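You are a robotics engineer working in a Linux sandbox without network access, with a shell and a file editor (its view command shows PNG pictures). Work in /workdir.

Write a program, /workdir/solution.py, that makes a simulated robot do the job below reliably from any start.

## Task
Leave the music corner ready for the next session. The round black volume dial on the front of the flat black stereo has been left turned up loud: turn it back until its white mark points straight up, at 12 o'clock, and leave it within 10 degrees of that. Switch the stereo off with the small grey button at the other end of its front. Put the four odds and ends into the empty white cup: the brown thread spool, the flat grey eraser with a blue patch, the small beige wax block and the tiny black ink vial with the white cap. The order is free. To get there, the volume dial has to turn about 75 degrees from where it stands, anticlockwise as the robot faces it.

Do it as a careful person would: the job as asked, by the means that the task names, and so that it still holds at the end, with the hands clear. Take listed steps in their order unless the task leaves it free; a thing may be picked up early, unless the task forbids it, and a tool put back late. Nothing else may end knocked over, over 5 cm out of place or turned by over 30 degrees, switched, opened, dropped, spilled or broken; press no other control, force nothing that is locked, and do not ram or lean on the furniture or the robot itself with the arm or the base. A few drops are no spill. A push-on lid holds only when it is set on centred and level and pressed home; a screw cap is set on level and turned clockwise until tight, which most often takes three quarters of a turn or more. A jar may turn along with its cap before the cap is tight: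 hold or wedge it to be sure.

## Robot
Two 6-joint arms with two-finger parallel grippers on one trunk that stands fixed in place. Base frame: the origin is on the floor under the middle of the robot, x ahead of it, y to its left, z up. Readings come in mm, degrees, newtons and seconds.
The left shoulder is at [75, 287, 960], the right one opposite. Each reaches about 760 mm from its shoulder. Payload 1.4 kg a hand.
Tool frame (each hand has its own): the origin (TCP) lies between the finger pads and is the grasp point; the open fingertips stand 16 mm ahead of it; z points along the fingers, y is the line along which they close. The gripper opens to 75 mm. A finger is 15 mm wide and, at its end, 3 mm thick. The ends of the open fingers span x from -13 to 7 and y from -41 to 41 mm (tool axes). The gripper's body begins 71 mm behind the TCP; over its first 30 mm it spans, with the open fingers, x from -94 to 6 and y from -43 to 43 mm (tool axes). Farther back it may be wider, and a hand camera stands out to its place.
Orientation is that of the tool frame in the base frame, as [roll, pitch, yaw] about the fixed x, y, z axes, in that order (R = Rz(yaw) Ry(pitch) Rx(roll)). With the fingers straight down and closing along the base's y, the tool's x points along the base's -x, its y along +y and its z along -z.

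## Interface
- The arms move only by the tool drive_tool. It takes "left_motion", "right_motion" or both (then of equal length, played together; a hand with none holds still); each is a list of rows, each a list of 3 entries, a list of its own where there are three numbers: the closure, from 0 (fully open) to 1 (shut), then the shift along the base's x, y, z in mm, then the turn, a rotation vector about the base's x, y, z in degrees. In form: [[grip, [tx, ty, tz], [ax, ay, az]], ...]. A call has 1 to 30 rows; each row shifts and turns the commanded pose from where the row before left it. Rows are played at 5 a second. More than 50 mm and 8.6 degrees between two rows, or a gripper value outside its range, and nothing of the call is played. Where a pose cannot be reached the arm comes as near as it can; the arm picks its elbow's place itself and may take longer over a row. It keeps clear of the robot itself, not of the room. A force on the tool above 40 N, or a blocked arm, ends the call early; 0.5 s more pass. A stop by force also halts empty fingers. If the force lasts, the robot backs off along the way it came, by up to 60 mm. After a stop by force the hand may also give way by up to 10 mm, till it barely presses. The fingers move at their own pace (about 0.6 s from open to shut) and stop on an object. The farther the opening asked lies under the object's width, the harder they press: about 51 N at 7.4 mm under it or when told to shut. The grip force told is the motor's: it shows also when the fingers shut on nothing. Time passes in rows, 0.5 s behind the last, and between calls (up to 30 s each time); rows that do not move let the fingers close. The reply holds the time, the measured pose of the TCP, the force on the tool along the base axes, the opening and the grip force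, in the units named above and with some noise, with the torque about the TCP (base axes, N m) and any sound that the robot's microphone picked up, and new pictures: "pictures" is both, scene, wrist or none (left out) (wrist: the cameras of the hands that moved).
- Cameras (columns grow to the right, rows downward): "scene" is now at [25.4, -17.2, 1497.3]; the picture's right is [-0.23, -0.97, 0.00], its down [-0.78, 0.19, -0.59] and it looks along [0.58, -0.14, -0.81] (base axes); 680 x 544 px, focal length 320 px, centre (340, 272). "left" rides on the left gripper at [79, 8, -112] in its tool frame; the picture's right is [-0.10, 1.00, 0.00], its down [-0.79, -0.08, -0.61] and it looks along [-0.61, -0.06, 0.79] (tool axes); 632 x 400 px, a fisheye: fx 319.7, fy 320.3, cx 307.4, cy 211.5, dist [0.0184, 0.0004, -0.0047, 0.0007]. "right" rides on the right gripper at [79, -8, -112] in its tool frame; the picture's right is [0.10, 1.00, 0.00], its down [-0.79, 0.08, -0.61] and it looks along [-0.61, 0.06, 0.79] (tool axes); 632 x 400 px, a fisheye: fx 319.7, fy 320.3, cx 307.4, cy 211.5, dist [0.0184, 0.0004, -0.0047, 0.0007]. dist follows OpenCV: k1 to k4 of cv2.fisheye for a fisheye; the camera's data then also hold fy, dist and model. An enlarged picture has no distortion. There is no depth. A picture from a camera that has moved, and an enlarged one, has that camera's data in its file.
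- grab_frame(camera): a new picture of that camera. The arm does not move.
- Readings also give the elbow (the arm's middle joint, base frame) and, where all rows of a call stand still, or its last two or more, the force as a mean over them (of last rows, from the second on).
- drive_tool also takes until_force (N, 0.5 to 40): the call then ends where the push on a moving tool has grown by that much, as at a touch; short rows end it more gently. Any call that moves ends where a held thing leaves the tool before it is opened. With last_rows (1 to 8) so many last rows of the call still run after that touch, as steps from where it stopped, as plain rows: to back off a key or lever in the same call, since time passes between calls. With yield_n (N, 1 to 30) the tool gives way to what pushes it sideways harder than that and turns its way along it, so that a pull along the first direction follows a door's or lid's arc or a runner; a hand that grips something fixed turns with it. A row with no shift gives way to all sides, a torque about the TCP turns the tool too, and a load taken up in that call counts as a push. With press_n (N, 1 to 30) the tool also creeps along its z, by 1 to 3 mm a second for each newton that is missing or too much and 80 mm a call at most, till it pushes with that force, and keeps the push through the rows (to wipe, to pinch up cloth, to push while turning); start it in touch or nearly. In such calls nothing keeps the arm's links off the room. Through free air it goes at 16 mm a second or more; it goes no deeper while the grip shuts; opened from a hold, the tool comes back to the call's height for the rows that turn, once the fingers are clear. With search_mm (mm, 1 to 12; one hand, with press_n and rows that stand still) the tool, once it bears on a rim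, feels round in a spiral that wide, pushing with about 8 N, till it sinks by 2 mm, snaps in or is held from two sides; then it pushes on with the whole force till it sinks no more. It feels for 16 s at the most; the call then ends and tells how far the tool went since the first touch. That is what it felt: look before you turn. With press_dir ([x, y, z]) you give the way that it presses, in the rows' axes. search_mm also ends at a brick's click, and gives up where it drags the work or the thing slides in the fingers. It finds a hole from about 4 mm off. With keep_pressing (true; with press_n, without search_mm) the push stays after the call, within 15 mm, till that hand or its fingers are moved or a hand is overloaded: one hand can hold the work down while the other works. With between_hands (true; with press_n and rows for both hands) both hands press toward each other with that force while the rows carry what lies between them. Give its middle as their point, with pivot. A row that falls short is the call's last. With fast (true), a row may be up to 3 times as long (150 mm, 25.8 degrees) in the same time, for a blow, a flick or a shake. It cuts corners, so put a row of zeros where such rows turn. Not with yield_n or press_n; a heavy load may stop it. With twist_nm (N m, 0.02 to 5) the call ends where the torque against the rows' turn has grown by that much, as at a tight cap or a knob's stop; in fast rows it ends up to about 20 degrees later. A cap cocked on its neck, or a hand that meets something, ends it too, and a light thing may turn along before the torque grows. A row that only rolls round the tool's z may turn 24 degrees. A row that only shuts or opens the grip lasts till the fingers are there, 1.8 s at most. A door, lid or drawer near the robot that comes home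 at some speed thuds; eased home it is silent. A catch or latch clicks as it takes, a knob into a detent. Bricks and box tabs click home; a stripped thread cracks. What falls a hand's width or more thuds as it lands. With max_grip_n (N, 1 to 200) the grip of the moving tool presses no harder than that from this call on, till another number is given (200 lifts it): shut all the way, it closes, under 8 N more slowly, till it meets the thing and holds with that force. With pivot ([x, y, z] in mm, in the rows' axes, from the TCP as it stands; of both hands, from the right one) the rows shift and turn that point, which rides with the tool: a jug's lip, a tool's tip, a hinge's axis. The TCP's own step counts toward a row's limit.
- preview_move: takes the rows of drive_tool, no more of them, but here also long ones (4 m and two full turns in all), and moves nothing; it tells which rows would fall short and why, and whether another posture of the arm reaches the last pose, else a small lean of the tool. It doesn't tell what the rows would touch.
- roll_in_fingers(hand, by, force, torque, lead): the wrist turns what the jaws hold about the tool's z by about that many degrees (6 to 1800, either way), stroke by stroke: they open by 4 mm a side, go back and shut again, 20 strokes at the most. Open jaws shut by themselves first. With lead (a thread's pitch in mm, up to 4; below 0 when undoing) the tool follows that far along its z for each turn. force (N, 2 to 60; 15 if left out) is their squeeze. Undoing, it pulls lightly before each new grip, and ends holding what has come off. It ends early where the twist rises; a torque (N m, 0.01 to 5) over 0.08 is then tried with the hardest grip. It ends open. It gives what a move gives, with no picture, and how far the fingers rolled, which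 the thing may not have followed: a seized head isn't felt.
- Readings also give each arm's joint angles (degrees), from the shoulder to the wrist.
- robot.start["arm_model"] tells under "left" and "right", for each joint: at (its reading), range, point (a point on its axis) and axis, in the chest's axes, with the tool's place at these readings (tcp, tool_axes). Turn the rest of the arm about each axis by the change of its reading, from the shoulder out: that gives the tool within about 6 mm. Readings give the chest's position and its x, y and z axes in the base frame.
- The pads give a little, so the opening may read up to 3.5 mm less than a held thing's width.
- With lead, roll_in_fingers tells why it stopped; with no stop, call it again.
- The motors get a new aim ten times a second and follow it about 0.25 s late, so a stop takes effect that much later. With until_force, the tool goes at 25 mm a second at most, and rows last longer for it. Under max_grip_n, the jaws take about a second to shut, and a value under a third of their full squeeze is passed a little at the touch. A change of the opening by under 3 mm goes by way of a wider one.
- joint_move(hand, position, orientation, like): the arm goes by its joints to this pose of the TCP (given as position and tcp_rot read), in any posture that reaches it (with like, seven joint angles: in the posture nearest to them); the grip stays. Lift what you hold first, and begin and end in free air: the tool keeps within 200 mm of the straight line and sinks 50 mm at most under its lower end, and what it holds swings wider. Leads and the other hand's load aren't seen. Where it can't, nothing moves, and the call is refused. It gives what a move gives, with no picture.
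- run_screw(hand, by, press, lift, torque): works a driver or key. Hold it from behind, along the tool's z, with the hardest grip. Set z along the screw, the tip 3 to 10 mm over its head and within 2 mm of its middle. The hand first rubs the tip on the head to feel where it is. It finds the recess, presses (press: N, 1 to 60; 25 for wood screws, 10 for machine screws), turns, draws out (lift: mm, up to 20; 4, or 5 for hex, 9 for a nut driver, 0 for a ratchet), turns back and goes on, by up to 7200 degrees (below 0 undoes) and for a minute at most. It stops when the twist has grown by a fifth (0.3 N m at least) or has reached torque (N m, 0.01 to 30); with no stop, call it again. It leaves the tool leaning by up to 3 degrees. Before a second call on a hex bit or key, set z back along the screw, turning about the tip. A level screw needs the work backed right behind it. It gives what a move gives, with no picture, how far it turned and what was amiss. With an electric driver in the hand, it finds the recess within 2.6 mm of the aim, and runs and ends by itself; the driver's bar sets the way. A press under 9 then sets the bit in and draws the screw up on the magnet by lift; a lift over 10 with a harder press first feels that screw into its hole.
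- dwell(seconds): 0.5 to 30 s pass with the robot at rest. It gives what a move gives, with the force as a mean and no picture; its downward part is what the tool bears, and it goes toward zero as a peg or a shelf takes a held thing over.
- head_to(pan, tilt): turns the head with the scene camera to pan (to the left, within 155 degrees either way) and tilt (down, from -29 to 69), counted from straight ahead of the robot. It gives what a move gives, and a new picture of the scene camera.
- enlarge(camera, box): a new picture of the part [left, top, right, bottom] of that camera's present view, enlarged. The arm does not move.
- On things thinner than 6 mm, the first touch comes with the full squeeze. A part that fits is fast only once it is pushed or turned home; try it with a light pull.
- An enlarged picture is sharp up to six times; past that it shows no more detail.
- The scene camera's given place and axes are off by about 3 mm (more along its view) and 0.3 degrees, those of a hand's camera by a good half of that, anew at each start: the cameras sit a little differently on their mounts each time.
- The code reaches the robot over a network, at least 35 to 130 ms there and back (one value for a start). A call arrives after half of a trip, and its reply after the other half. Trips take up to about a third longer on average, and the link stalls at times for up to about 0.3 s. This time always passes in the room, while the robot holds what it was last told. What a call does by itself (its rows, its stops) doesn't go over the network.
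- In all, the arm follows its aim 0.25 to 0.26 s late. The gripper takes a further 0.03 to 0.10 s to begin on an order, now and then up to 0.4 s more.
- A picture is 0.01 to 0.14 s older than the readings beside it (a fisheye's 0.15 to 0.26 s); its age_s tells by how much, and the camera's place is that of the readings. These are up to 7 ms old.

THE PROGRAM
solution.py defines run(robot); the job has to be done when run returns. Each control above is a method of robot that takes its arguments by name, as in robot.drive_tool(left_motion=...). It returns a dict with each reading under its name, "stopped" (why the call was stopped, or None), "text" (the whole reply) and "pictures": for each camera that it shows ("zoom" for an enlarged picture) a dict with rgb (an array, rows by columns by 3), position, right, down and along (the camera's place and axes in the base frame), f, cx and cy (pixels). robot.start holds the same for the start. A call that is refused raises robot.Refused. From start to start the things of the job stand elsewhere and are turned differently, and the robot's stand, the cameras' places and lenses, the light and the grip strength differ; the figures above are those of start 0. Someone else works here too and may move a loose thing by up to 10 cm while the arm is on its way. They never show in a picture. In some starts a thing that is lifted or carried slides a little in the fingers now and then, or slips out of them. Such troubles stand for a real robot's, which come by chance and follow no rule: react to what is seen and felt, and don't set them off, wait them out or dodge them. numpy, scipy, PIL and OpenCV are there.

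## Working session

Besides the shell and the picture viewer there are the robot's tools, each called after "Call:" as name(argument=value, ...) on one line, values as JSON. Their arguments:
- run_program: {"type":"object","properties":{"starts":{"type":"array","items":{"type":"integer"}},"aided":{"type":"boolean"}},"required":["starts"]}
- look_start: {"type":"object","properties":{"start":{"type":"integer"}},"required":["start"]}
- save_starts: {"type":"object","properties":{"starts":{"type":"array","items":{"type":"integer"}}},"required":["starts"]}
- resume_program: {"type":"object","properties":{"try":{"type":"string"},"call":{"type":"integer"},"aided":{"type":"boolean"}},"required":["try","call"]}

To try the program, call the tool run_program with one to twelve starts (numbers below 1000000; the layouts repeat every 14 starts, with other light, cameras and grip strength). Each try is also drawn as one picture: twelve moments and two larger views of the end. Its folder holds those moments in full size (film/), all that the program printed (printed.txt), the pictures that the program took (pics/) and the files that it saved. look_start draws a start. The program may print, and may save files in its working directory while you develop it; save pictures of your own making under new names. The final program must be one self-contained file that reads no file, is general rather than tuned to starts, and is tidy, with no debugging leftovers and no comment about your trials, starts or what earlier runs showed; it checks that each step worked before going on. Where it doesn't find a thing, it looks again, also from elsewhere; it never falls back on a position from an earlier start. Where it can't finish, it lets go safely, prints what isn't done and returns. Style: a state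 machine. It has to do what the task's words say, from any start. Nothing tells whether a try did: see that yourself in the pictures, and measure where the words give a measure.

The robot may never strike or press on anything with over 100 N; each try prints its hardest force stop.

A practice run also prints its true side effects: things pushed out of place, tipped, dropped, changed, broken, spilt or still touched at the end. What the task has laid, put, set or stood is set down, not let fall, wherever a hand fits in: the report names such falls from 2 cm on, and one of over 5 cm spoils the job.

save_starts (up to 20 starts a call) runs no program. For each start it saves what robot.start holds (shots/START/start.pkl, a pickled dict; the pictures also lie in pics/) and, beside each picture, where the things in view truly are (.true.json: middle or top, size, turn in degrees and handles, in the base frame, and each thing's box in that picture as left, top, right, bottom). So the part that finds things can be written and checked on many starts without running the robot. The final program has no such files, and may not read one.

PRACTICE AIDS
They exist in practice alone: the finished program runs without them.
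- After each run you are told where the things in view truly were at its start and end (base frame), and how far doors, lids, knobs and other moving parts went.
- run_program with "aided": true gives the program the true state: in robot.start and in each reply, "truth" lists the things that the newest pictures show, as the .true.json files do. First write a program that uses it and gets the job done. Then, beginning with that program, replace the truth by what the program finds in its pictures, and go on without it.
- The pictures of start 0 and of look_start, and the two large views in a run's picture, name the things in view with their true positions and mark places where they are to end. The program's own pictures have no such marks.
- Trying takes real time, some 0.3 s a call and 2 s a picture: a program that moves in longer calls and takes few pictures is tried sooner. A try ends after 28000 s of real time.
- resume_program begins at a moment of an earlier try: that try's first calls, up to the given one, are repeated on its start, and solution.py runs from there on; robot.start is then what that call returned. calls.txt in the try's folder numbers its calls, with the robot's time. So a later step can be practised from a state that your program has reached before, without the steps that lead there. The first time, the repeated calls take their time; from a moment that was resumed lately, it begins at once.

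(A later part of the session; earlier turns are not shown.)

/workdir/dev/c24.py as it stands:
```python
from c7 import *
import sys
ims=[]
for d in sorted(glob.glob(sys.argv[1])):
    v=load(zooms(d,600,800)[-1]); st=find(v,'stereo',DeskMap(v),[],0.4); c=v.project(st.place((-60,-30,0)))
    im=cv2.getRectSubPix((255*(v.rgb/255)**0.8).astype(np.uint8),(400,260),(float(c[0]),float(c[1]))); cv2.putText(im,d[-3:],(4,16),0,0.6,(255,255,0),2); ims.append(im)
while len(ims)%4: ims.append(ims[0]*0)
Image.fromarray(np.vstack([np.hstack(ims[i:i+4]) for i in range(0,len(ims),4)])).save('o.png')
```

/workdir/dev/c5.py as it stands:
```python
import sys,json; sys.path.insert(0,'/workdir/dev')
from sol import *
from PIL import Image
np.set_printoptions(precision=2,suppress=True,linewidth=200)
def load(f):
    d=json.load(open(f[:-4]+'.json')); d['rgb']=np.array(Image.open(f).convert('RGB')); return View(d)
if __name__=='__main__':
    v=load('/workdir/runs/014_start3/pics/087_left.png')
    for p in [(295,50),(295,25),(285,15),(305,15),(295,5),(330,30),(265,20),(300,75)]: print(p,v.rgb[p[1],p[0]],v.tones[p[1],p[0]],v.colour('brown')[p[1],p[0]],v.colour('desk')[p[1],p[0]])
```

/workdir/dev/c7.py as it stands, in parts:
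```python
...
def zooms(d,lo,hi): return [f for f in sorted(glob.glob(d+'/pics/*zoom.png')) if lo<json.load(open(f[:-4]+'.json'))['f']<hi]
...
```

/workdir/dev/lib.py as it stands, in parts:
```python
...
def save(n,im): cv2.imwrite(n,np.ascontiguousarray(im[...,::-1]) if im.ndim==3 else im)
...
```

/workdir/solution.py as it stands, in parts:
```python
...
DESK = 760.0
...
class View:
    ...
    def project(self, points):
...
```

Call:
run_program(starts=[262,263,264,265,266,267,268,269,270,272,274,275])

```text
start 262: the program ran to its end; ended at 364 s after 262 calls; force stops 0; side effects: none; picture: runs/031_start262/film.png
truly, at the start (base frame, mm): thread spool middle [601.0, 7.0, 778.0], turned -45.0 degrees; mixing cup middle [593.0, -102.0, 796.0], turned 144.0 degrees; eraser middle [709.0, -331.0, 766.0], turned 155.0 degrees; wax block middle [489.0, -159.0, 783.0], turned -102.0 degrees; ink vial middle [545.0, -233.0, 777.0], turned -45.0 degrees; volume dial middle [741.0, -118.0, 786.0], turned to 75.0 degrees (shut -120.0, open 120.0); craft foam sheet middle [424.0, -269.0, 761.0]; craft foam sheet middle [304.0, -389.0, 761.0]; vial cap middle [545.0, -233.0, 793.0], turned -45.0 degrees; blank pulpboard coaster middle [520.0, -421.0, 761.0], turned -40.0 degrees; ink pad middle [439.0, -495.0, 767.0], turned -45.0 degrees
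truly, at the end (base frame, mm): thread spool middle [606.0, -55.0, 782.0], turned 10.0 degrees; mixing cup middle [613.0, -71.0, 796.0], turned 149.0 degrees; eraser middle [622.0, -93.0, 786.0], turned -176.0 degrees; wax block middle [592.0, -80.0, 787.0], turned -76.0 degrees; ink vial middle [636.0, -65.0, 775.0], turned 44.0 degrees; volume dial middle [741.0, -118.0, 786.0], turned to 5.2 degrees (shut -120.0, open 120.0); stereo power button middle [750.0, 227.0, 786.0], slid to -0.0 (shut 0.0, open 4.0); craft foam sheet middle [304.0, -389.0, 761.0]; craft foam sheet middle [424.0, -269.0, 761.0]; rubber stamp middle [389.0, -551.0, 799.0], turned -35.0 degrees; ink pad middle [439.0, -495.0, 767.0], turned -45.0 degrees; baren middle [74.0, -527.0, 790.0], turned -45.0 degrees; blank pulpboard coaster middle [520.0, -421.0, 761.0], turned -40.0 degrees; paper sheet middle [267.0, -660.0, 760.0]
truly, parts that move: volume dial turns from -120 (shut) to 120 (open) degrees: 75 at the start, 5.2 to 75 on the way, 5.2 at the end; stereo power button slides from 0 (shut) to 4 (open) mm: -0 at the start, -0 to 3.8 on the way, -0 at the end; left hutch drawer slides from 0 (shut) to 130 (open) mm: 0 at the start, 0 to 0 on the way, 0 at the end
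The music corner is ready.

start 263: the program ran to its end; ended at 327 s after 246 calls; force stops 0; side effects: none; picture: runs/031_start263/film.png
truly, at the start (base frame, mm): thread spool middle [566.0, -28.0, 778.0], turned -45.0 degrees; mixing cup middle [495.0, -95.0, 796.0], turned -82.0 degrees; eraser middle [634.0, -201.0, 766.0], turned 113.0 degrees; wax block middle [446.0, -182.0, 783.0], turned 84.0 degrees; ink vial middle [509.0, -268.0, 777.0], turned -45.0 degrees; volume dial middle [706.0, -153.0, 786.0], turned to 75.0 degrees (shut -120.0, open 120.0); craft foam sheet middle [389.0, -304.0, 761.0]; vial cap middle [509.0, -269.0, 793.0], turned -45.0 degrees; craft foam sheet middle [269.0, -424.0, 761.0]; blank pulpboard coaster middle [485.0, -456.0, 761.0], turned -40.0 degrees
truly, at the end (base frame, mm): thread spool middle [501.0, -73.0, 782.0], turned -2.0 degrees; mixing cup middle [494.0, -96.0, 796.0], turned -82.0 degrees; eraser middle [499.0, -95.0, 812.0], turned 116.0 degrees; wax block middle [472.0, -107.0, 787.0], turned 113.0 degrees; ink vial middle [512.0, -105.0, 781.0], turned -82.0 degrees; volume dial middle [706.0, -153.0, 786.0], turned to 0.8 degrees (shut -120.0, open 120.0); stereo power button middle [714.0, 192.0, 786.0], slid to -0.0 (shut 0.0, open 4.0); craft foam sheet middle [269.0, -424.0, 761.0]; craft foam sheet middle [389.0, -304.0, 761.0]; ink pad middle [403.0, -530.0, 767.0], turned -45.0 degrees; rubber stamp middle [354.0, -587.0, 799.0], turned -35.0 degrees; blank pulpboard coaster middle [485.0, -456.0, 761.0], turned -40.0 degrees; baren middle [39.0, -562.0, 790.0], turned -45.0 degrees; vial cap middle [512.0, -105.0, 797.0], turned -82.0 degrees; paper sheet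 middle [232.0, -695.0, 760.0]; paint bottle middle [570.0, -628.0, 1091.0], turned -26.0 degrees
truly, parts that move: volume dial turns from -120 (shut) to 120 (open) degrees: 75 at the start, 0.8 to 75 on the way, 0.8 at the end; stereo power button slides from 0 (shut) to 4 (open) mm: -0 at the start, -0 to 3.1 on the way, -0 at the end; left hutch drawer slides from 0 (shut) to 130 (open) mm: 0 at the start, 0 to 0 on the way, 0 at the end
The music corner is ready.

start 264: the program ran to its end; ended at 393 s after 283 calls; force stops 0; side effects: none; picture: runs/031_start264/film.png
truly, at the start (base frame, mm): thread spool middle [566.0, -28.0, 778.0], turned -45.0 degrees; mixing cup middle [555.0, -172.0, 796.0], turned 2.0 degrees; eraser middle [611.0, -343.0, 766.0], turned 38.0 degrees; wax block middle [467.0, -78.0, 783.0], turned 69.0 degrees; ink vial middle [509.0, -268.0, 777.0], turned -45.0 degrees; volume dial middle [706.0, -153.0, 786.0], turned to 75.0 degrees (shut -120.0, open 120.0); stereo power button middle [714.0, 192.0, 786.0], slid to -0.0 (shut 0.0, open 4.0); craft foam sheet middle [389.0, -304.0, 761.0]; vial cap middle [509.0, -269.0, 793.0], turned -45.0 degrees; craft foam sheet middle [269.0, -424.0, 761.0]; blank pulpboard coaster middle [485.0, -456.0, 761.0], turned -40.0 degrees
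truly, at the end (base frame, mm): thread spool middle [556.0, -189.0, 782.0], turned -21.0 degrees; mixing cup middle [552.0, -204.0, 796.0], turned 6.0 degrees; eraser middle [557.0, -203.0, 812.0], turned 113.0 degrees; wax block middle [530.0, -212.0, 787.0], turned 18.0 degrees; ink vial middle [570.0, -215.0, 781.0], turned -78.0 degrees; volume dial middle [706.0, -153.0, 786.0], turned to 2.3 degrees (shut -120.0, open 120.0); stereo power button middle [714.0, 192.0, 786.0], slid to -0.0 (shut 0.0, open 4.0); craft foam sheet middle [269.0, -424.0, 761.0]; craft foam sheet middle [389.0, -304.0, 761.0]; ink pad middle [403.0, -530.0, 767.0], turned -45.0 degrees; rubber stamp middle [354.0, -587.0, 799.0], turned -35.0 degrees; blank pulpboard coaster middle [485.0, -456.0, 761.0], turned -40.0 degrees; baren middle [39.0, -562.0, 790.0], turned -45.0 degrees; vial cap middle [570.0, -215.0, 797.0], turned -78.0 degrees; paper sheet middle [232.0, -695.0, 760.0]; paint bottle middle [570.0, -628.0, 1091.0], turned -26.0 degrees
truly, parts that move: volume dial turns from -120 (shut) to 120 (open) degrees: 75 at the start, 2.2 to 75 on the way, 2.3 at the end; stereo power button slides from 0 (shut) to 4 (open) mm: -0 at the start, -0 to 3.2 on the way, -0 at the end; left hutch drawer slides from 0 (shut) to 130 (open) mm: 0 at the start, 0 to 0 on the way, 0 at the end
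The music corner is ready.

start 265: the program ran to its end; ended at 396 s after 277 calls; force stops 0; side effects: none; picture: runs/031_start265/film.png
truly, at the start (base frame, mm): thread spool middle [530.0, 7.0, 778.0], turned -45.0 degrees; mixing cup middle [513.0, -145.0, 796.0], turned -177.0 degrees; eraser middle [555.0, -248.0, 766.0], turned 102.0 degrees; wax block middle [408.0, -109.0, 783.0], turned 165.0 degrees; ink vial middle [474.0, -233.0, 777.0], turned -45.0 degrees; volume dial middle [670.0, -118.0, 786.0], turned to 75.0 degrees (shut -120.0, open 120.0); craft foam sheet middle [354.0, -269.0, 761.0]; vial cap middle [474.0, -233.0, 793.0], turned -45.0 degrees; craft foam sheet middle [233.0, -389.0, 761.0]; blank pulpboard coaster middle [449.0, -421.0, 761.0], turned -40.0 degrees; ink pad middle [368.0, -495.0, 767.0], turned -45.0 degrees
truly, at the end (base frame, mm): thread spool middle [500.0, -150.0, 782.0], turned -39.0 degrees; mixing cup middle [511.0, -170.0, 796.0], turned -174.0 degrees; eraser middle [523.0, -186.0, 775.0], turned 167.0 degrees; wax block middle [487.0, -177.0, 787.0], turned -166.0 degrees; ink vial middle [519.0, -164.0, 775.0], turned -30.0 degrees; volume dial middle [670.0, -118.0, 786.0], turned to 1.6 degrees (shut -120.0, open 120.0); stereo power button middle [679.0, 227.0, 786.0], slid to -0.0 (shut 0.0, open 4.0); craft foam sheet middle [233.0, -389.0, 761.0]; craft foam sheet middle [354.0, -269.0, 761.0]; ink pad middle [368.0, -495.0, 767.0], turned -45.0 degrees; rubber stamp middle [318.0, -551.0, 799.0], turned -35.0 degrees; blank pulpboard coaster middle [449.0, -421.0, 761.0], turned -40.0 degrees; baren middle [4.0, -527.0, 790.0], turned -45.0 degrees; paper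 sheet middle [196.0, -660.0, 760.0]; vial cap middle [533.0, -154.0, 773.0], turned -30.0 degrees; paint bottle middle [535.0, -592.0, 1091.0], turned -26.0 degrees
truly, parts that move: volume dial turns from -120 (shut) to 120 (open) degrees: 75 at the start, 1.6 to 75 on the way, 1.6 at the end; stereo power button slides from 0 (shut) to 4 (open) mm: -0 at the start, -0 to 2.8 on the way, -0 at the end; left hutch drawer slides from 0 (shut) to 130 (open) mm: 0 at the start, 0 to 0 on the way, 0 at the end
The music corner is ready.

start 266: the program ran to its end; ended at 452 s after 333 calls; force stops 0; side effects: none; picture: runs/031_start266/film.png
truly, at the start (base frame, mm): thread spool middle [566.0, -28.0, 778.0], turned -45.0 degrees; mixing cup middle [556.0, -196.0, 796.0], turned -57.0 degrees; eraser middle [671.0, -189.0, 766.0], turned 1.0 degrees; wax block middle [491.0, -116.0, 783.0], turned -34.0 degrees; ink vial middle [509.0, -268.0, 777.0], turned -45.0 degrees; volume dial middle [706.0, -153.0, 786.0], turned to 75.0 degrees (shut -120.0, open 120.0); stereo power button middle [714.0, 192.0, 786.0], slid to -0.0 (shut 0.0, open 4.0); craft foam sheet middle [389.0, -304.0, 761.0]; vial cap middle [509.0, -269.0, 793.0], turned -45.0 degrees; craft foam sheet middle [269.0, -424.0, 761.0]; blank pulpboard coaster middle [485.0, -456.0, 761.0], turned -40.0 degrees
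truly, at the end (base frame, mm): thread spool middle [571.0, -192.0, 782.0], turned -22.0 degrees; mixing cup middle [565.0, -208.0, 796.0], turned -67.0 degrees; eraser middle [569.0, -203.0, 807.0], turned -9.0 degrees; wax block middle [541.0, -210.0, 787.0], turned 4.0 degrees; ink vial middle [576.0, -219.0, 781.0], turned -118.0 degrees; volume dial middle [706.0, -153.0, 786.0], turned to 0.9 degrees (shut -120.0, open 120.0); stereo power button middle [714.0, 192.0, 786.0], slid to -0.0 (shut 0.0, open 4.0); craft foam sheet middle [269.0, -424.0, 761.0]; craft foam sheet middle [389.0, -304.0, 761.0]; ink pad middle [403.0, -530.0, 767.0], turned -45.0 degrees; rubber stamp middle [354.0, -587.0, 799.0], turned -35.0 degrees; blank pulpboard coaster middle [485.0, -456.0, 761.0], turned -40.0 degrees; baren middle [39.0, -562.0, 790.0], turned -45.0 degrees; paper sheet middle [232.0, -695.0, 760.0]; paint bottle middle [570.0, -628.0, 1091.0], turned -26.0 degrees; paint bottle middle [622.0, -585.0, 945.0], turned -17.0 degrees
truly, parts that move: volume dial turns from -120 (shut) to 120 (open) degrees: 75 at the start, 0.9 to 75 on the way, 0.9 at the end; stereo power button slides from 0 (shut) to 4 (open) mm: -0 at the start, -0 to 2.9 on the way, -0 at the end; left hutch drawer slides from 0 (shut) to 130 (open) mm: 0 at the start, 0 to 0 on the way, 0 at the end
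The music corner is ready.

start 267: the program ran to its end; ended at 352 s after 248 calls; force stops 0; side effects: none; picture: runs/031_start267/film.png
truly, at the start (base frame, mm): thread spool middle [530.0, 7.0, 778.0], turned -45.0 degrees; mixing cup middle [419.0, -93.0, 796.0], turned -135.0 degrees; eraser middle [640.0, -203.0, 766.0], turned 166.0 degrees; wax block middle [445.0, 4.0, 783.0], turned -66.0 degrees; ink vial middle [474.0, -233.0, 777.0], turned -45.0 degrees; volume dial middle [670.0, -118.0, 786.0], turned to 75.0 degrees (shut -120.0, open 120.0); stereo power button middle [679.0, 227.0, 786.0], slid to -0.0 (shut 0.0, open 4.0); craft foam sheet middle [354.0, -269.0, 761.0]; vial cap middle [474.0, -233.0, 793.0], turned -45.0 degrees; craft foam sheet middle [233.0, -389.0, 761.0]; blank pulpboard coaster middle [449.0, -421.0, 761.0], turned -40.0 degrees; ink pad middle [368.0, -495.0, 767.0], turned -45.0 degrees
truly, at the end (base frame, mm): thread spool middle [437.0, -78.0, 782.0], turned -33.0 degrees; mixing cup middle [419.0, -94.0, 796.0], turned -135.0 degrees; eraser middle [424.0, -91.0, 813.0], turned 121.0 degrees; wax block middle [404.0, -102.0, 787.0], turned -150.0 degrees; ink vial middle [431.0, -109.0, 775.0], turned 11.0 degrees; volume dial middle [670.0, -118.0, 786.0], turned to 1.9 degrees (shut -120.0, open 120.0); stereo power button middle [679.0, 227.0, 786.0], slid to -0.0 (shut 0.0, open 4.0); craft foam sheet middle [233.0, -389.0, 761.0]; craft foam sheet middle [354.0, -269.0, 761.0]; ink pad middle [368.0, -495.0, 767.0], turned -45.0 degrees; rubber stamp middle [318.0, -551.0, 799.0], turned -35.0 degrees; blank pulpboard coaster middle [449.0, -421.0, 761.0], turned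 -40.0 degrees; vial cap middle [423.0, -124.0, 773.0], turned 11.0 degrees; baren middle [4.0, -527.0, 790.0], turned -45.0 degrees; paper sheet middle [196.0, -660.0, 760.0]; paint bottle middle [535.0, -592.0, 1091.0], turned -26.0 degrees
truly, parts that move: volume dial turns from -120 (shut) to 120 (open) degrees: 75 at the start, 1.9 to 75.5 on the way, 1.9 at the end; stereo power button slides from 0 (shut) to 4 (open) mm: -0 at the start, -0 to 3.7 on the way, -0 at the end; left hutch drawer slides from 0 (shut) to 130 (open) mm: 0 at the start, 0 to 0 on the way, 0 at the end
The music corner is ready.

start 268: the program ran to its end; ended at 312 s after 223 calls; force stops 0; side effects: none; picture: runs/031_start268/film.png
truly, at the start (base frame, mm): thread spool middle [530.0, 7.0, 778.0], turned -45.0 degrees; mixing cup middle [501.0, -82.0, 796.0], turned 143.0 degrees; eraser middle [614.0, -235.0, 766.0], turned 127.0 degrees; wax block middle [397.0, -95.0, 783.0], turned 15.0 degrees; ink vial middle [474.0, -233.0, 777.0], turned -45.0 degrees; volume dial middle [670.0, -118.0, 786.0], turned to 75.0 degrees (shut -120.0, open 120.0); stereo power button middle [679.0, 227.0, 786.0], slid to -0.0 (shut 0.0, open 4.0); craft foam sheet middle [354.0, -269.0, 761.0]; vial cap middle [474.0, -233.0, 793.0], turned -45.0 degrees; craft foam sheet middle [233.0, -389.0, 761.0]; blank pulpboard coaster middle [449.0, -421.0, 761.0], turned -40.0 degrees; ink pad middle [368.0, -495.0, 767.0], turned -45.0 degrees
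truly, at the end (base frame, mm): thread spool middle [499.0, -73.0, 782.0], turned -21.0 degrees; mixing cup middle [498.0, -83.0, 796.0], turned 141.0 degrees; eraser middle [502.0, -79.0, 811.0], turned 118.0 degrees; wax block middle [477.0, -95.0, 787.0], turned 22.0 degrees; volume dial middle [670.0, -118.0, 786.0], turned to 2.8 degrees (shut -120.0, open 120.0); stereo power button middle [679.0, 227.0, 786.0], slid to -0.0 (shut 0.0, open 4.0); craft foam sheet middle [233.0, -389.0, 761.0]; craft foam sheet middle [354.0, -269.0, 761.0]; ink pad middle [368.0, -495.0, 767.0], turned -45.0 degrees; rubber stamp middle [318.0, -551.0, 799.0], turned -35.0 degrees; blank pulpboard coaster middle [449.0, -421.0, 761.0], turned -40.0 degrees; baren middle [4.0, -527.0, 790.0], turned -45.0 degrees; paper sheet middle [196.0, -660.0, 760.0]; paint bottle middle [535.0, -592.0, 1091.0], turned -26.0 degrees; paint bottle middle [587.0, -550.0, 945.0], turned -17.0 degrees; bottle cap middle [587.0, -550.0, 1019.0], turned -17.0 degrees
truly, parts that move: volume dial turns from -120 (shut) to 120 (open) degrees: 75 at the start, 2.8 to 75 on the way, 2.8 at the end; stereo power button slides from 0 (shut) to 4 (open) mm: -0 at the start, -0 to 3.5 on the way, -0 at the end; left hutch drawer slides from 0 (shut) to 130 (open) mm: 0 at the start, 0 to 0 on the way, 0 at the end
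The music corner is ready.

start 269: the program ran to its end; ended at 361 s after 251 calls; force stops 0; side effects: none; picture: runs/031_start269/film.png
truly, at the start (base frame, mm): thread spool middle [601.0, 7.0, 778.0], turned -45.0 degrees; mixing cup middle [535.0, -34.0, 796.0], turned -41.0 degrees; eraser middle [667.0, -166.0, 766.0], turned -54.0 degrees; wax block middle [521.0, -129.0, 783.0], turned -41.0 degrees; volume dial middle [741.0, -118.0, 786.0], turned to 75.0 degrees (shut -120.0, open 120.0); craft foam sheet middle [424.0, -269.0, 761.0]; craft foam sheet middle [304.0, -389.0, 761.0]
truly, at the end (base frame, mm): thread spool middle [548.0, -80.0, 777.0], turned -1.0 degrees; mixing cup middle [545.0, -70.0, 796.0], turned -47.0 degrees; eraser middle [547.0, -53.0, 786.0], turned -8.0 degrees; wax block middle [522.0, -80.0, 788.0], turned -66.0 degrees; ink vial middle [565.0, -81.0, 800.0], turned -93.0 degrees; volume dial middle [741.0, -118.0, 786.0], turned to 1.1 degrees (shut -120.0, open 120.0); stereo power button middle [750.0, 227.0, 786.0], slid to -0.0 (shut 0.0, open 4.0); craft foam sheet middle [304.0, -389.0, 761.0]; craft foam sheet middle [424.0, -269.0, 761.0]; rubber stamp middle [389.0, -551.0, 799.0], turned -35.0 degrees; baren middle [74.0, -527.0, 790.0], turned -45.0 degrees; ink pad middle [439.0, -495.0, 767.0], turned -45.0 degrees; blank pulpboard coaster middle [520.0, -421.0, 761.0], turned -40.0 degrees; paper sheet middle [267.0, -660.0, 760.0]; paint bottle middle [606.0, -592.0, 1091.0], turned -26.0 degrees
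truly, parts that move: volume dial turns from -120 (shut) to 120 (open) degrees: 75 at the start, -0.7 to 75 on the way, 1.1 at the end; stereo power button slides from 0 (shut) to 4 (open) mm: -0 at the start, -0 to 2 on the way, -0 at the end; left hutch drawer slides from 0 (shut) to 130 (open) mm: 0 at the start, 0 to 0 on the way, 0 at the end
The music corner is ready.

start 270: the program ran to its end; ended at 370 s after 279 calls; force stops 0; side effects: none; picture: runs/031_start270/film.png
truly, at the start (base frame, mm): thread spool middle [530.0, 7.0, 778.0], turned -45.0 degrees; mixing cup middle [532.0, -134.0, 796.0], turned -44.0 degrees; eraser middle [605.0, -192.0, 766.0], turned -127.0 degrees; wax block middle [424.0, -76.0, 783.0], turned -87.0 degrees; ink vial middle [474.0, -233.0, 777.0], turned -45.0 degrees; volume dial middle [670.0, -118.0, 786.0], turned to 75.0 degrees (shut -120.0, open 120.0); craft foam sheet middle [354.0, -269.0, 761.0]; vial cap middle [474.0, -233.0, 793.0], turned -45.0 degrees; craft foam sheet middle [233.0, -389.0, 761.0]; blank pulpboard coaster middle [449.0, -421.0, 761.0], turned -40.0 degrees; ink pad middle [368.0, -495.0, 767.0], turned -45.0 degrees
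truly, at the end (base frame, mm): thread spool middle [535.0, -164.0, 782.0], turned -8.0 degrees; mixing cup middle [531.0, -172.0, 796.0], turned -35.0 degrees; eraser middle [539.0, -178.0, 812.0], turned -67.0 degrees; wax block middle [508.0, -175.0, 787.0], turned -80.0 degrees; volume dial middle [670.0, -118.0, 786.0], turned to 1.2 degrees (shut -120.0, open 120.0); stereo power button middle [679.0, 227.0, 786.0], slid to -0.0 (shut 0.0, open 4.0); craft foam sheet middle [233.0, -389.0, 761.0]; craft foam sheet middle [354.0, -269.0, 761.0]; ink pad middle [368.0, -495.0, 767.0], turned -45.0 degrees; rubber stamp middle [318.0, -551.0, 799.0], turned -35.0 degrees; blank pulpboard coaster middle [449.0, -421.0, 761.0], turned -40.0 degrees; baren middle [4.0, -527.0, 790.0], turned -45.0 degrees; paper sheet middle [196.0, -660.0, 760.0]; paint bottle middle [535.0, -592.0, 1091.0], turned -26.0 degrees; paint bottle middle [587.0, -550.0, 945.0], turned -17.0 degrees; bottle cap middle [587.0, -550.0, 1019.0], turned -17.0 degrees
truly, parts that move: volume dial turns from -120 (shut) to 120 (open) degrees: 75 at the start, 1.2 to 75 on the way, 1.2 at the end; stereo power button slides from 0 (shut) to 4 (open) mm: -0 at the start, -0 to 2.8 on the way, -0 at the end; left hutch drawer slides from 0 (shut) to 130 (open) mm: 0 at the start, 0 to 0 on the way, 0 at the end
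The music corner is ready.

start 272: the program ran to its end; ended at 375 s after 273 calls; force stops 0; side effects: none; picture: runs/031_start272/film.png
truly, at the start (base frame, mm): thread spool middle [601.0, 7.0, 778.0], turned -45.0 degrees; mixing cup middle [556.0, -63.0, 796.0], turned -148.0 degrees; eraser middle [587.0, -280.0, 766.0], turned 162.0 degrees; wax block middle [508.0, -168.0, 783.0], turned 86.0 degrees; ink vial middle [544.0, -233.0, 777.0], turned -45.0 degrees; volume dial middle [741.0, -118.0, 786.0], turned to 75.0 degrees (shut -120.0, open 120.0); craft foam sheet middle [424.0, -269.0, 761.0]; craft foam sheet middle [304.0, -389.0, 761.0]; vial cap middle [544.0, -233.0, 793.0], turned -45.0 degrees; blank pulpboard coaster middle [520.0, -421.0, 761.0], turned -40.0 degrees; ink pad middle [438.0, -495.0, 767.0], turned -45.0 degrees; rubber stamp middle [389.0, -552.0, 799.0], turned -35.0 degrees
truly, at the end (base frame, mm): thread spool middle [556.0, -86.0, 777.0], turned 8.0 degrees; mixing cup middle [557.0, -78.0, 796.0], turned -145.0 degrees; eraser middle [564.0, -64.0, 800.0], turned 143.0 degrees; wax block middle [532.0, -84.0, 788.0], turned 105.0 degrees; ink vial middle [574.0, -83.0, 799.0], turned -68.0 degrees; volume dial middle [741.0, -118.0, 786.0], turned to 0.8 degrees (shut -120.0, open 120.0); stereo power button middle [750.0, 227.0, 786.0], slid to -0.0 (shut 0.0, open 4.0); craft foam sheet middle [304.0, -389.0, 761.0]; craft foam sheet middle [424.0, -269.0, 761.0]; baren middle [74.0, -527.0, 790.0], turned -45.0 degrees; rubber stamp middle [389.0, -552.0, 799.0], turned -35.0 degrees; ink pad middle [438.0, -495.0, 767.0], turned -45.0 degrees; blank pulpboard coaster middle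 [520.0, -421.0, 761.0], turned -40.0 degrees; paper sheet middle [267.0, -660.0, 760.0]
truly, parts that move: volume dial turns from -120 (shut) to 120 (open) degrees: 75 at the start, -12.3 to 75.5 on the way, 0.8 at the end; stereo power button slides from 0 (shut) to 4 (open) mm: -0 at the start, -0 to 1.9 on the way, -0 at the end; left hutch drawer slides from 0 (shut) to 130 (open) mm: 0 at the start, 0 to 0 on the way, 0 at the end
The music corner is ready.

start 274: the program ran to its end; ended at 381 s after 283 calls; force stops 0; side effects: none; picture: runs/031_start274/film.png
truly, at the start (base frame, mm): thread spool middle [566.0, 43.0, 778.0], turned -45.0 degrees; mixing cup middle [580.0, -72.0, 796.0], turned -110.0 degrees; eraser middle [714.0, -174.0, 766.0], turned 0.0 degrees; wax block middle [461.0, -157.0, 783.0], turned -49.0 degrees; ink vial middle [509.0, -198.0, 777.0], turned -45.0 degrees; volume dial middle [705.0, -82.0, 786.0], turned to 75.0 degrees (shut -120.0, open 120.0); craft foam sheet middle [389.0, -233.0, 761.0]; vial cap middle [509.0, -198.0, 793.0], turned -45.0 degrees; craft foam sheet middle [269.0, -353.0, 761.0]; blank pulpboard coaster middle [485.0, -385.0, 761.0], turned -40.0 degrees; ink pad middle [403.0, -459.0, 767.0], turned -45.0 degrees; rubber stamp middle [354.0, -516.0, 799.0], turned -35.0 degrees
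truly, at the end (base frame, mm): thread spool middle [586.0, -53.0, 782.0], turned 9.0 degrees; mixing cup middle [588.0, -61.0, 796.0], turned -104.0 degrees; eraser middle [593.0, -60.0, 807.0], turned 16.0 degrees; wax block middle [568.0, -69.0, 787.0], turned -46.0 degrees; volume dial middle [705.0, -82.0, 786.0], turned to 0.5 degrees (shut -120.0, open 120.0); stereo power button middle [714.0, 263.0, 786.0], slid to -0.0 (shut 0.0, open 4.0); craft foam sheet middle [269.0, -353.0, 761.0]; craft foam sheet middle [389.0, -233.0, 761.0]; rubber stamp middle [354.0, -516.0, 799.0], turned -35.0 degrees; ink pad middle [403.0, -459.0, 767.0], turned -45.0 degrees; blank pulpboard coaster middle [485.0, -385.0, 761.0], turned -40.0 degrees; baren middle [39.0, -491.0, 790.0], turned -45.0 degrees; paper sheet middle [231.0, -624.0, 760.0]; paint bottle middle [570.0, -557.0, 1091.0], turned -26.0 degrees; bottle cap middle [622.0, -514.0, 1019.0], turned -17.0 degrees; paint bottle middle [622.0, -514.0, 945.0], turned -17.0 degrees
truly, parts that move: volume dial turns from -120 (shut) to 120 (open) degrees: 75 at the start, 0.2 to 75 on the way, 0.5 at the end; stereo power button slides from 0 (shut) to 4 (open) mm: -0 at the start, -0 to 2.7 on the way, -0 at the end; left hutch drawer slides from 0 (shut) to 130 (open) mm: 0 at the start, 0 to 0 on the way, 0 at the end
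The music corner is ready.

start 275: the program ran to its end; ended at 381 s after 274 calls; force stops 0; side effects: none; picture: runs/031_start275/film.png
truly, at the start (base frame, mm): thread spool middle [530.0, 7.0, 778.0], turned -45.0 degrees; mixing cup middle [525.0, -148.0, 796.0], turned 144.0 degrees; eraser middle [634.0, -306.0, 766.0], turned -160.0 degrees; wax block middle [441.0, -61.0, 783.0], turned 14.0 degrees; ink vial middle [474.0, -233.0, 777.0], turned -45.0 degrees; volume dial middle [670.0, -118.0, 786.0], turned to 75.0 degrees (shut -120.0, open 120.0); stereo power button middle [679.0, 227.0, 786.0], slid to -0.0 (shut 0.0, open 4.0); craft foam sheet middle [354.0, -269.0, 761.0]; vial cap middle [474.0, -233.0, 793.0], turned -45.0 degrees; craft foam sheet middle [233.0, -389.0, 761.0]; blank pulpboard coaster middle [449.0, -421.0, 761.0], turned -40.0 degrees; ink pad middle [368.0, -495.0, 767.0], turned -45.0 degrees; rubber stamp middle [318.0, -552.0, 799.0], turned -35.0 degrees; bottle cap middle [587.0, -550.0, 1019.0], turned -17.0 degrees; paint bottle middle [535.0, -593.0, 1091.0], turned -26.0 degrees; paint bottle middle [587.0, -550.0, 945.0], turned -17.0 degrees
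truly, at the end (base frame, mm): thread spool middle [523.0, -161.0, 782.0], turned -18.0 degrees; mixing cup middle [525.0, -172.0, 796.0], turned 141.0 degrees; eraser middle [526.0, -168.0, 812.0], turned -69.0 degrees; wax block middle [503.0, -174.0, 787.0], turned 23.0 degrees; volume dial middle [670.0, -118.0, 786.0], turned to 1.5 degrees (shut -120.0, open 120.0); stereo power button middle [679.0, 227.0, 786.0], slid to -0.0 (shut 0.0, open 4.0); craft foam sheet middle [233.0, -389.0, 761.0]; craft foam sheet middle [354.0, -269.0, 761.0]; ink pad middle [368.0, -495.0, 767.0], turned -45.0 degrees; rubber stamp middle [318.0, -552.0, 799.0], turned -35.0 degrees; blank pulpboard coaster middle [449.0, -421.0, 761.0], turned -40.0 degrees; baren middle [4.0, -527.0, 790.0], turned -45.0 degrees; vial cap middle [536.0, -182.0, 797.0], turned -86.0 degrees; paper sheet middle [196.0, -660.0, 760.0]; paint bottle middle [535.0, -593.0, 1091.0], turned -26.0 degrees; paint bottle middle [587.0, -550.0, 945.0], turned -17.0 degrees
truly, parts that move: volume dial turns from -120 (shut) to 120 (open) degrees: 75 at the start, 1.5 to 75 on the way, 1.5 at the end; stereo power button slides from 0 (shut) to 4 (open) mm: -0 at the start, -0 to 3.8 on the way, -0 at the end; left hutch drawer slides from 0 (shut) to 130 (open) mm: 0 at the start, 0 to 0 on the way, 0 at the end
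The music corner is ready.
```

```bash
cd /workdir/dev; python3 c24.py '/workdir/runs/031*'; cp o.png o_end.png; python3 - <<'E'
from c7 import *
import os
rows=[]
for s in (268,270,274):
    fs=zooms(f'../runs/031_start{s}',600,800); ims=[]
    for f in fs[:5]:
        v=load(f); c=v.project((560,-150,DESK+20))
        im=cv2.getRectSubPix((255*(v.rgb/255)**0.8).astype(np.uint8),(300,240),(float(c[0]),float(c[1]))); cv2.putText(im,f'{s} '+os.path.basename(f)[:3],(4,16),0,0.6,(255,255,0),2); ims.append(im)
    rows.append(np.hstack(ims))
Image.fromarray(np.vstack(rows)).save('o_vial.png')
E
cmp final_v2.py ../solution.py && cmp ../runs/031_start275/solution.py ../solution.py && echo "file unchanged since the run"
```

```text
file unchanged since the run
```

View /workdir/dev/o_end.png

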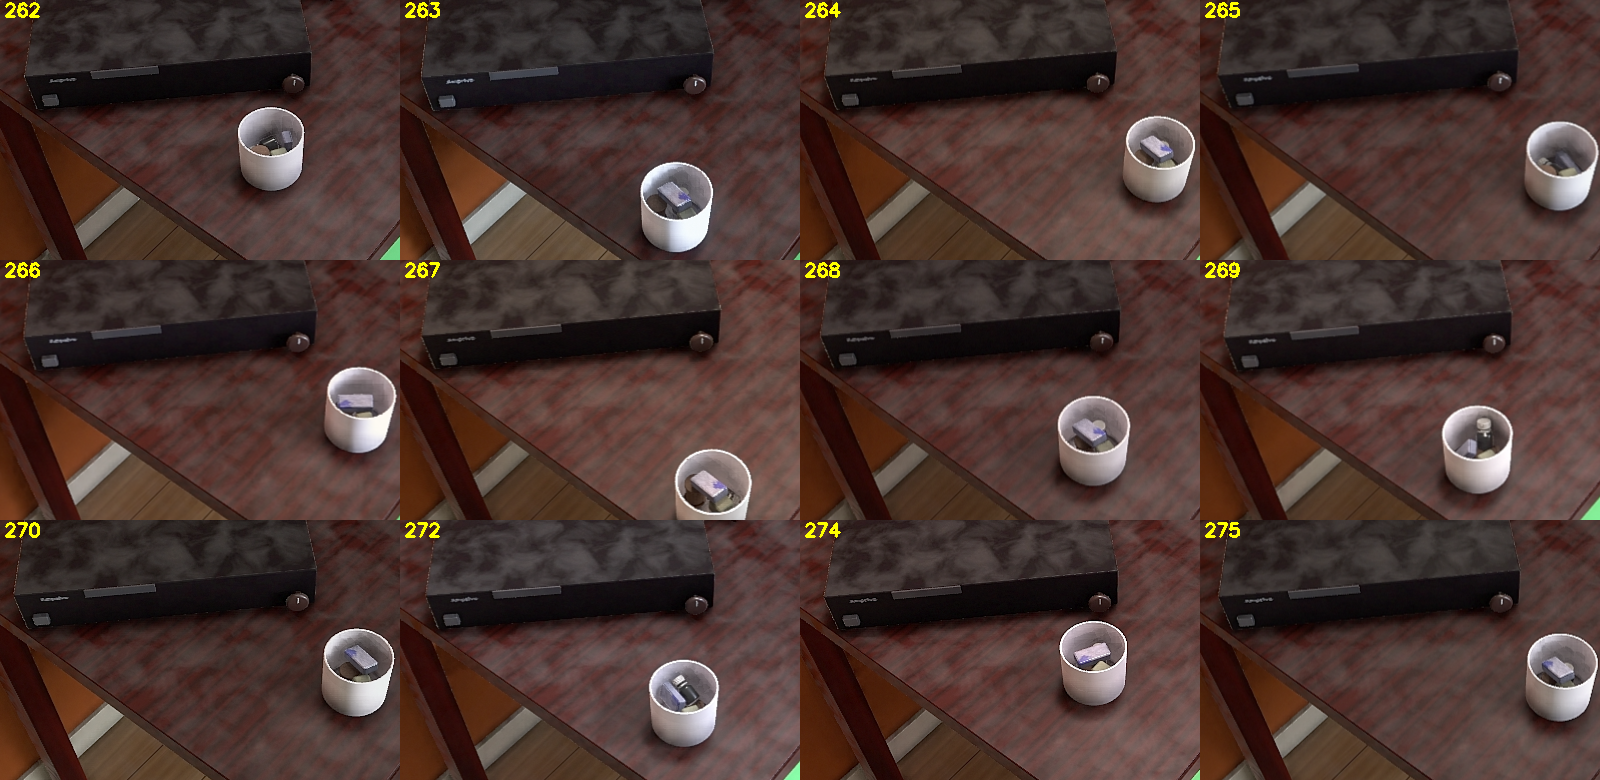

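View /workdir/dev/o_vial.png

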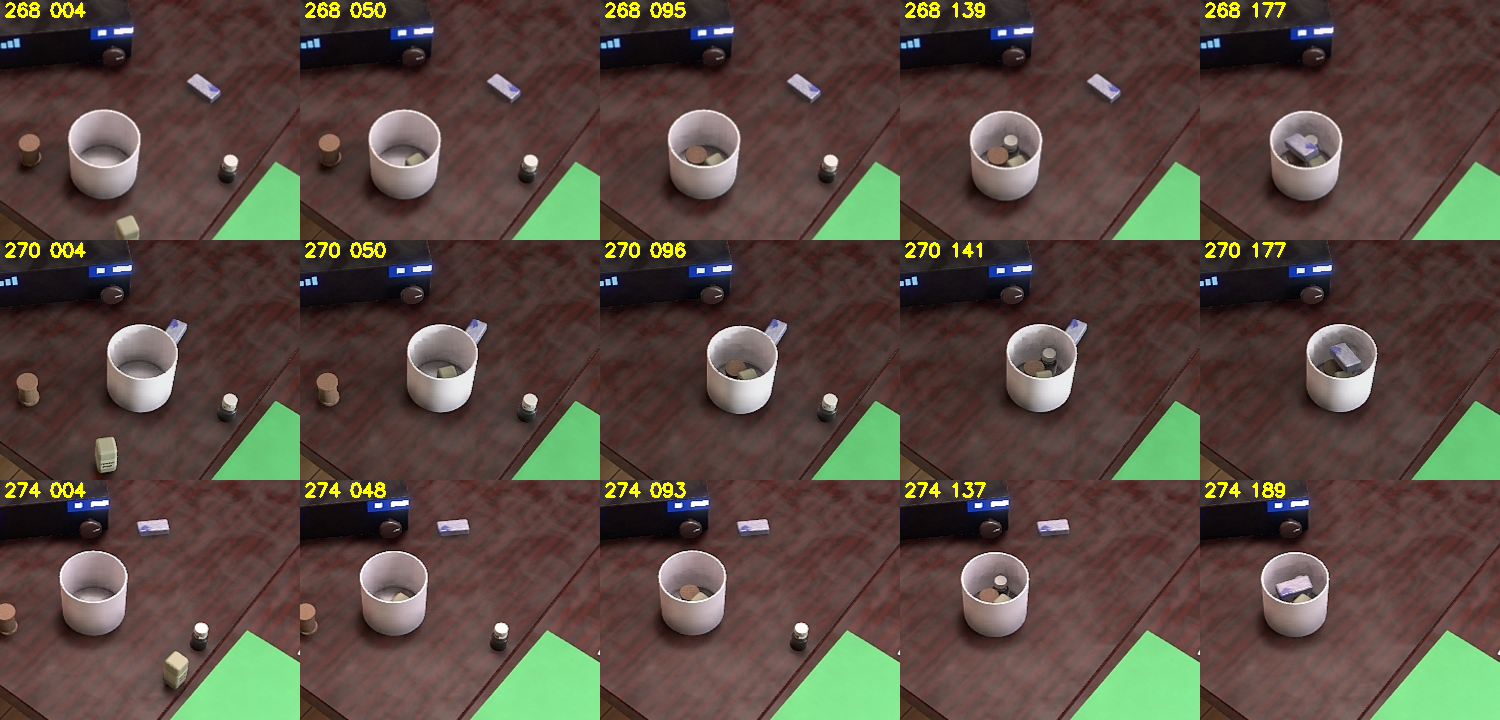

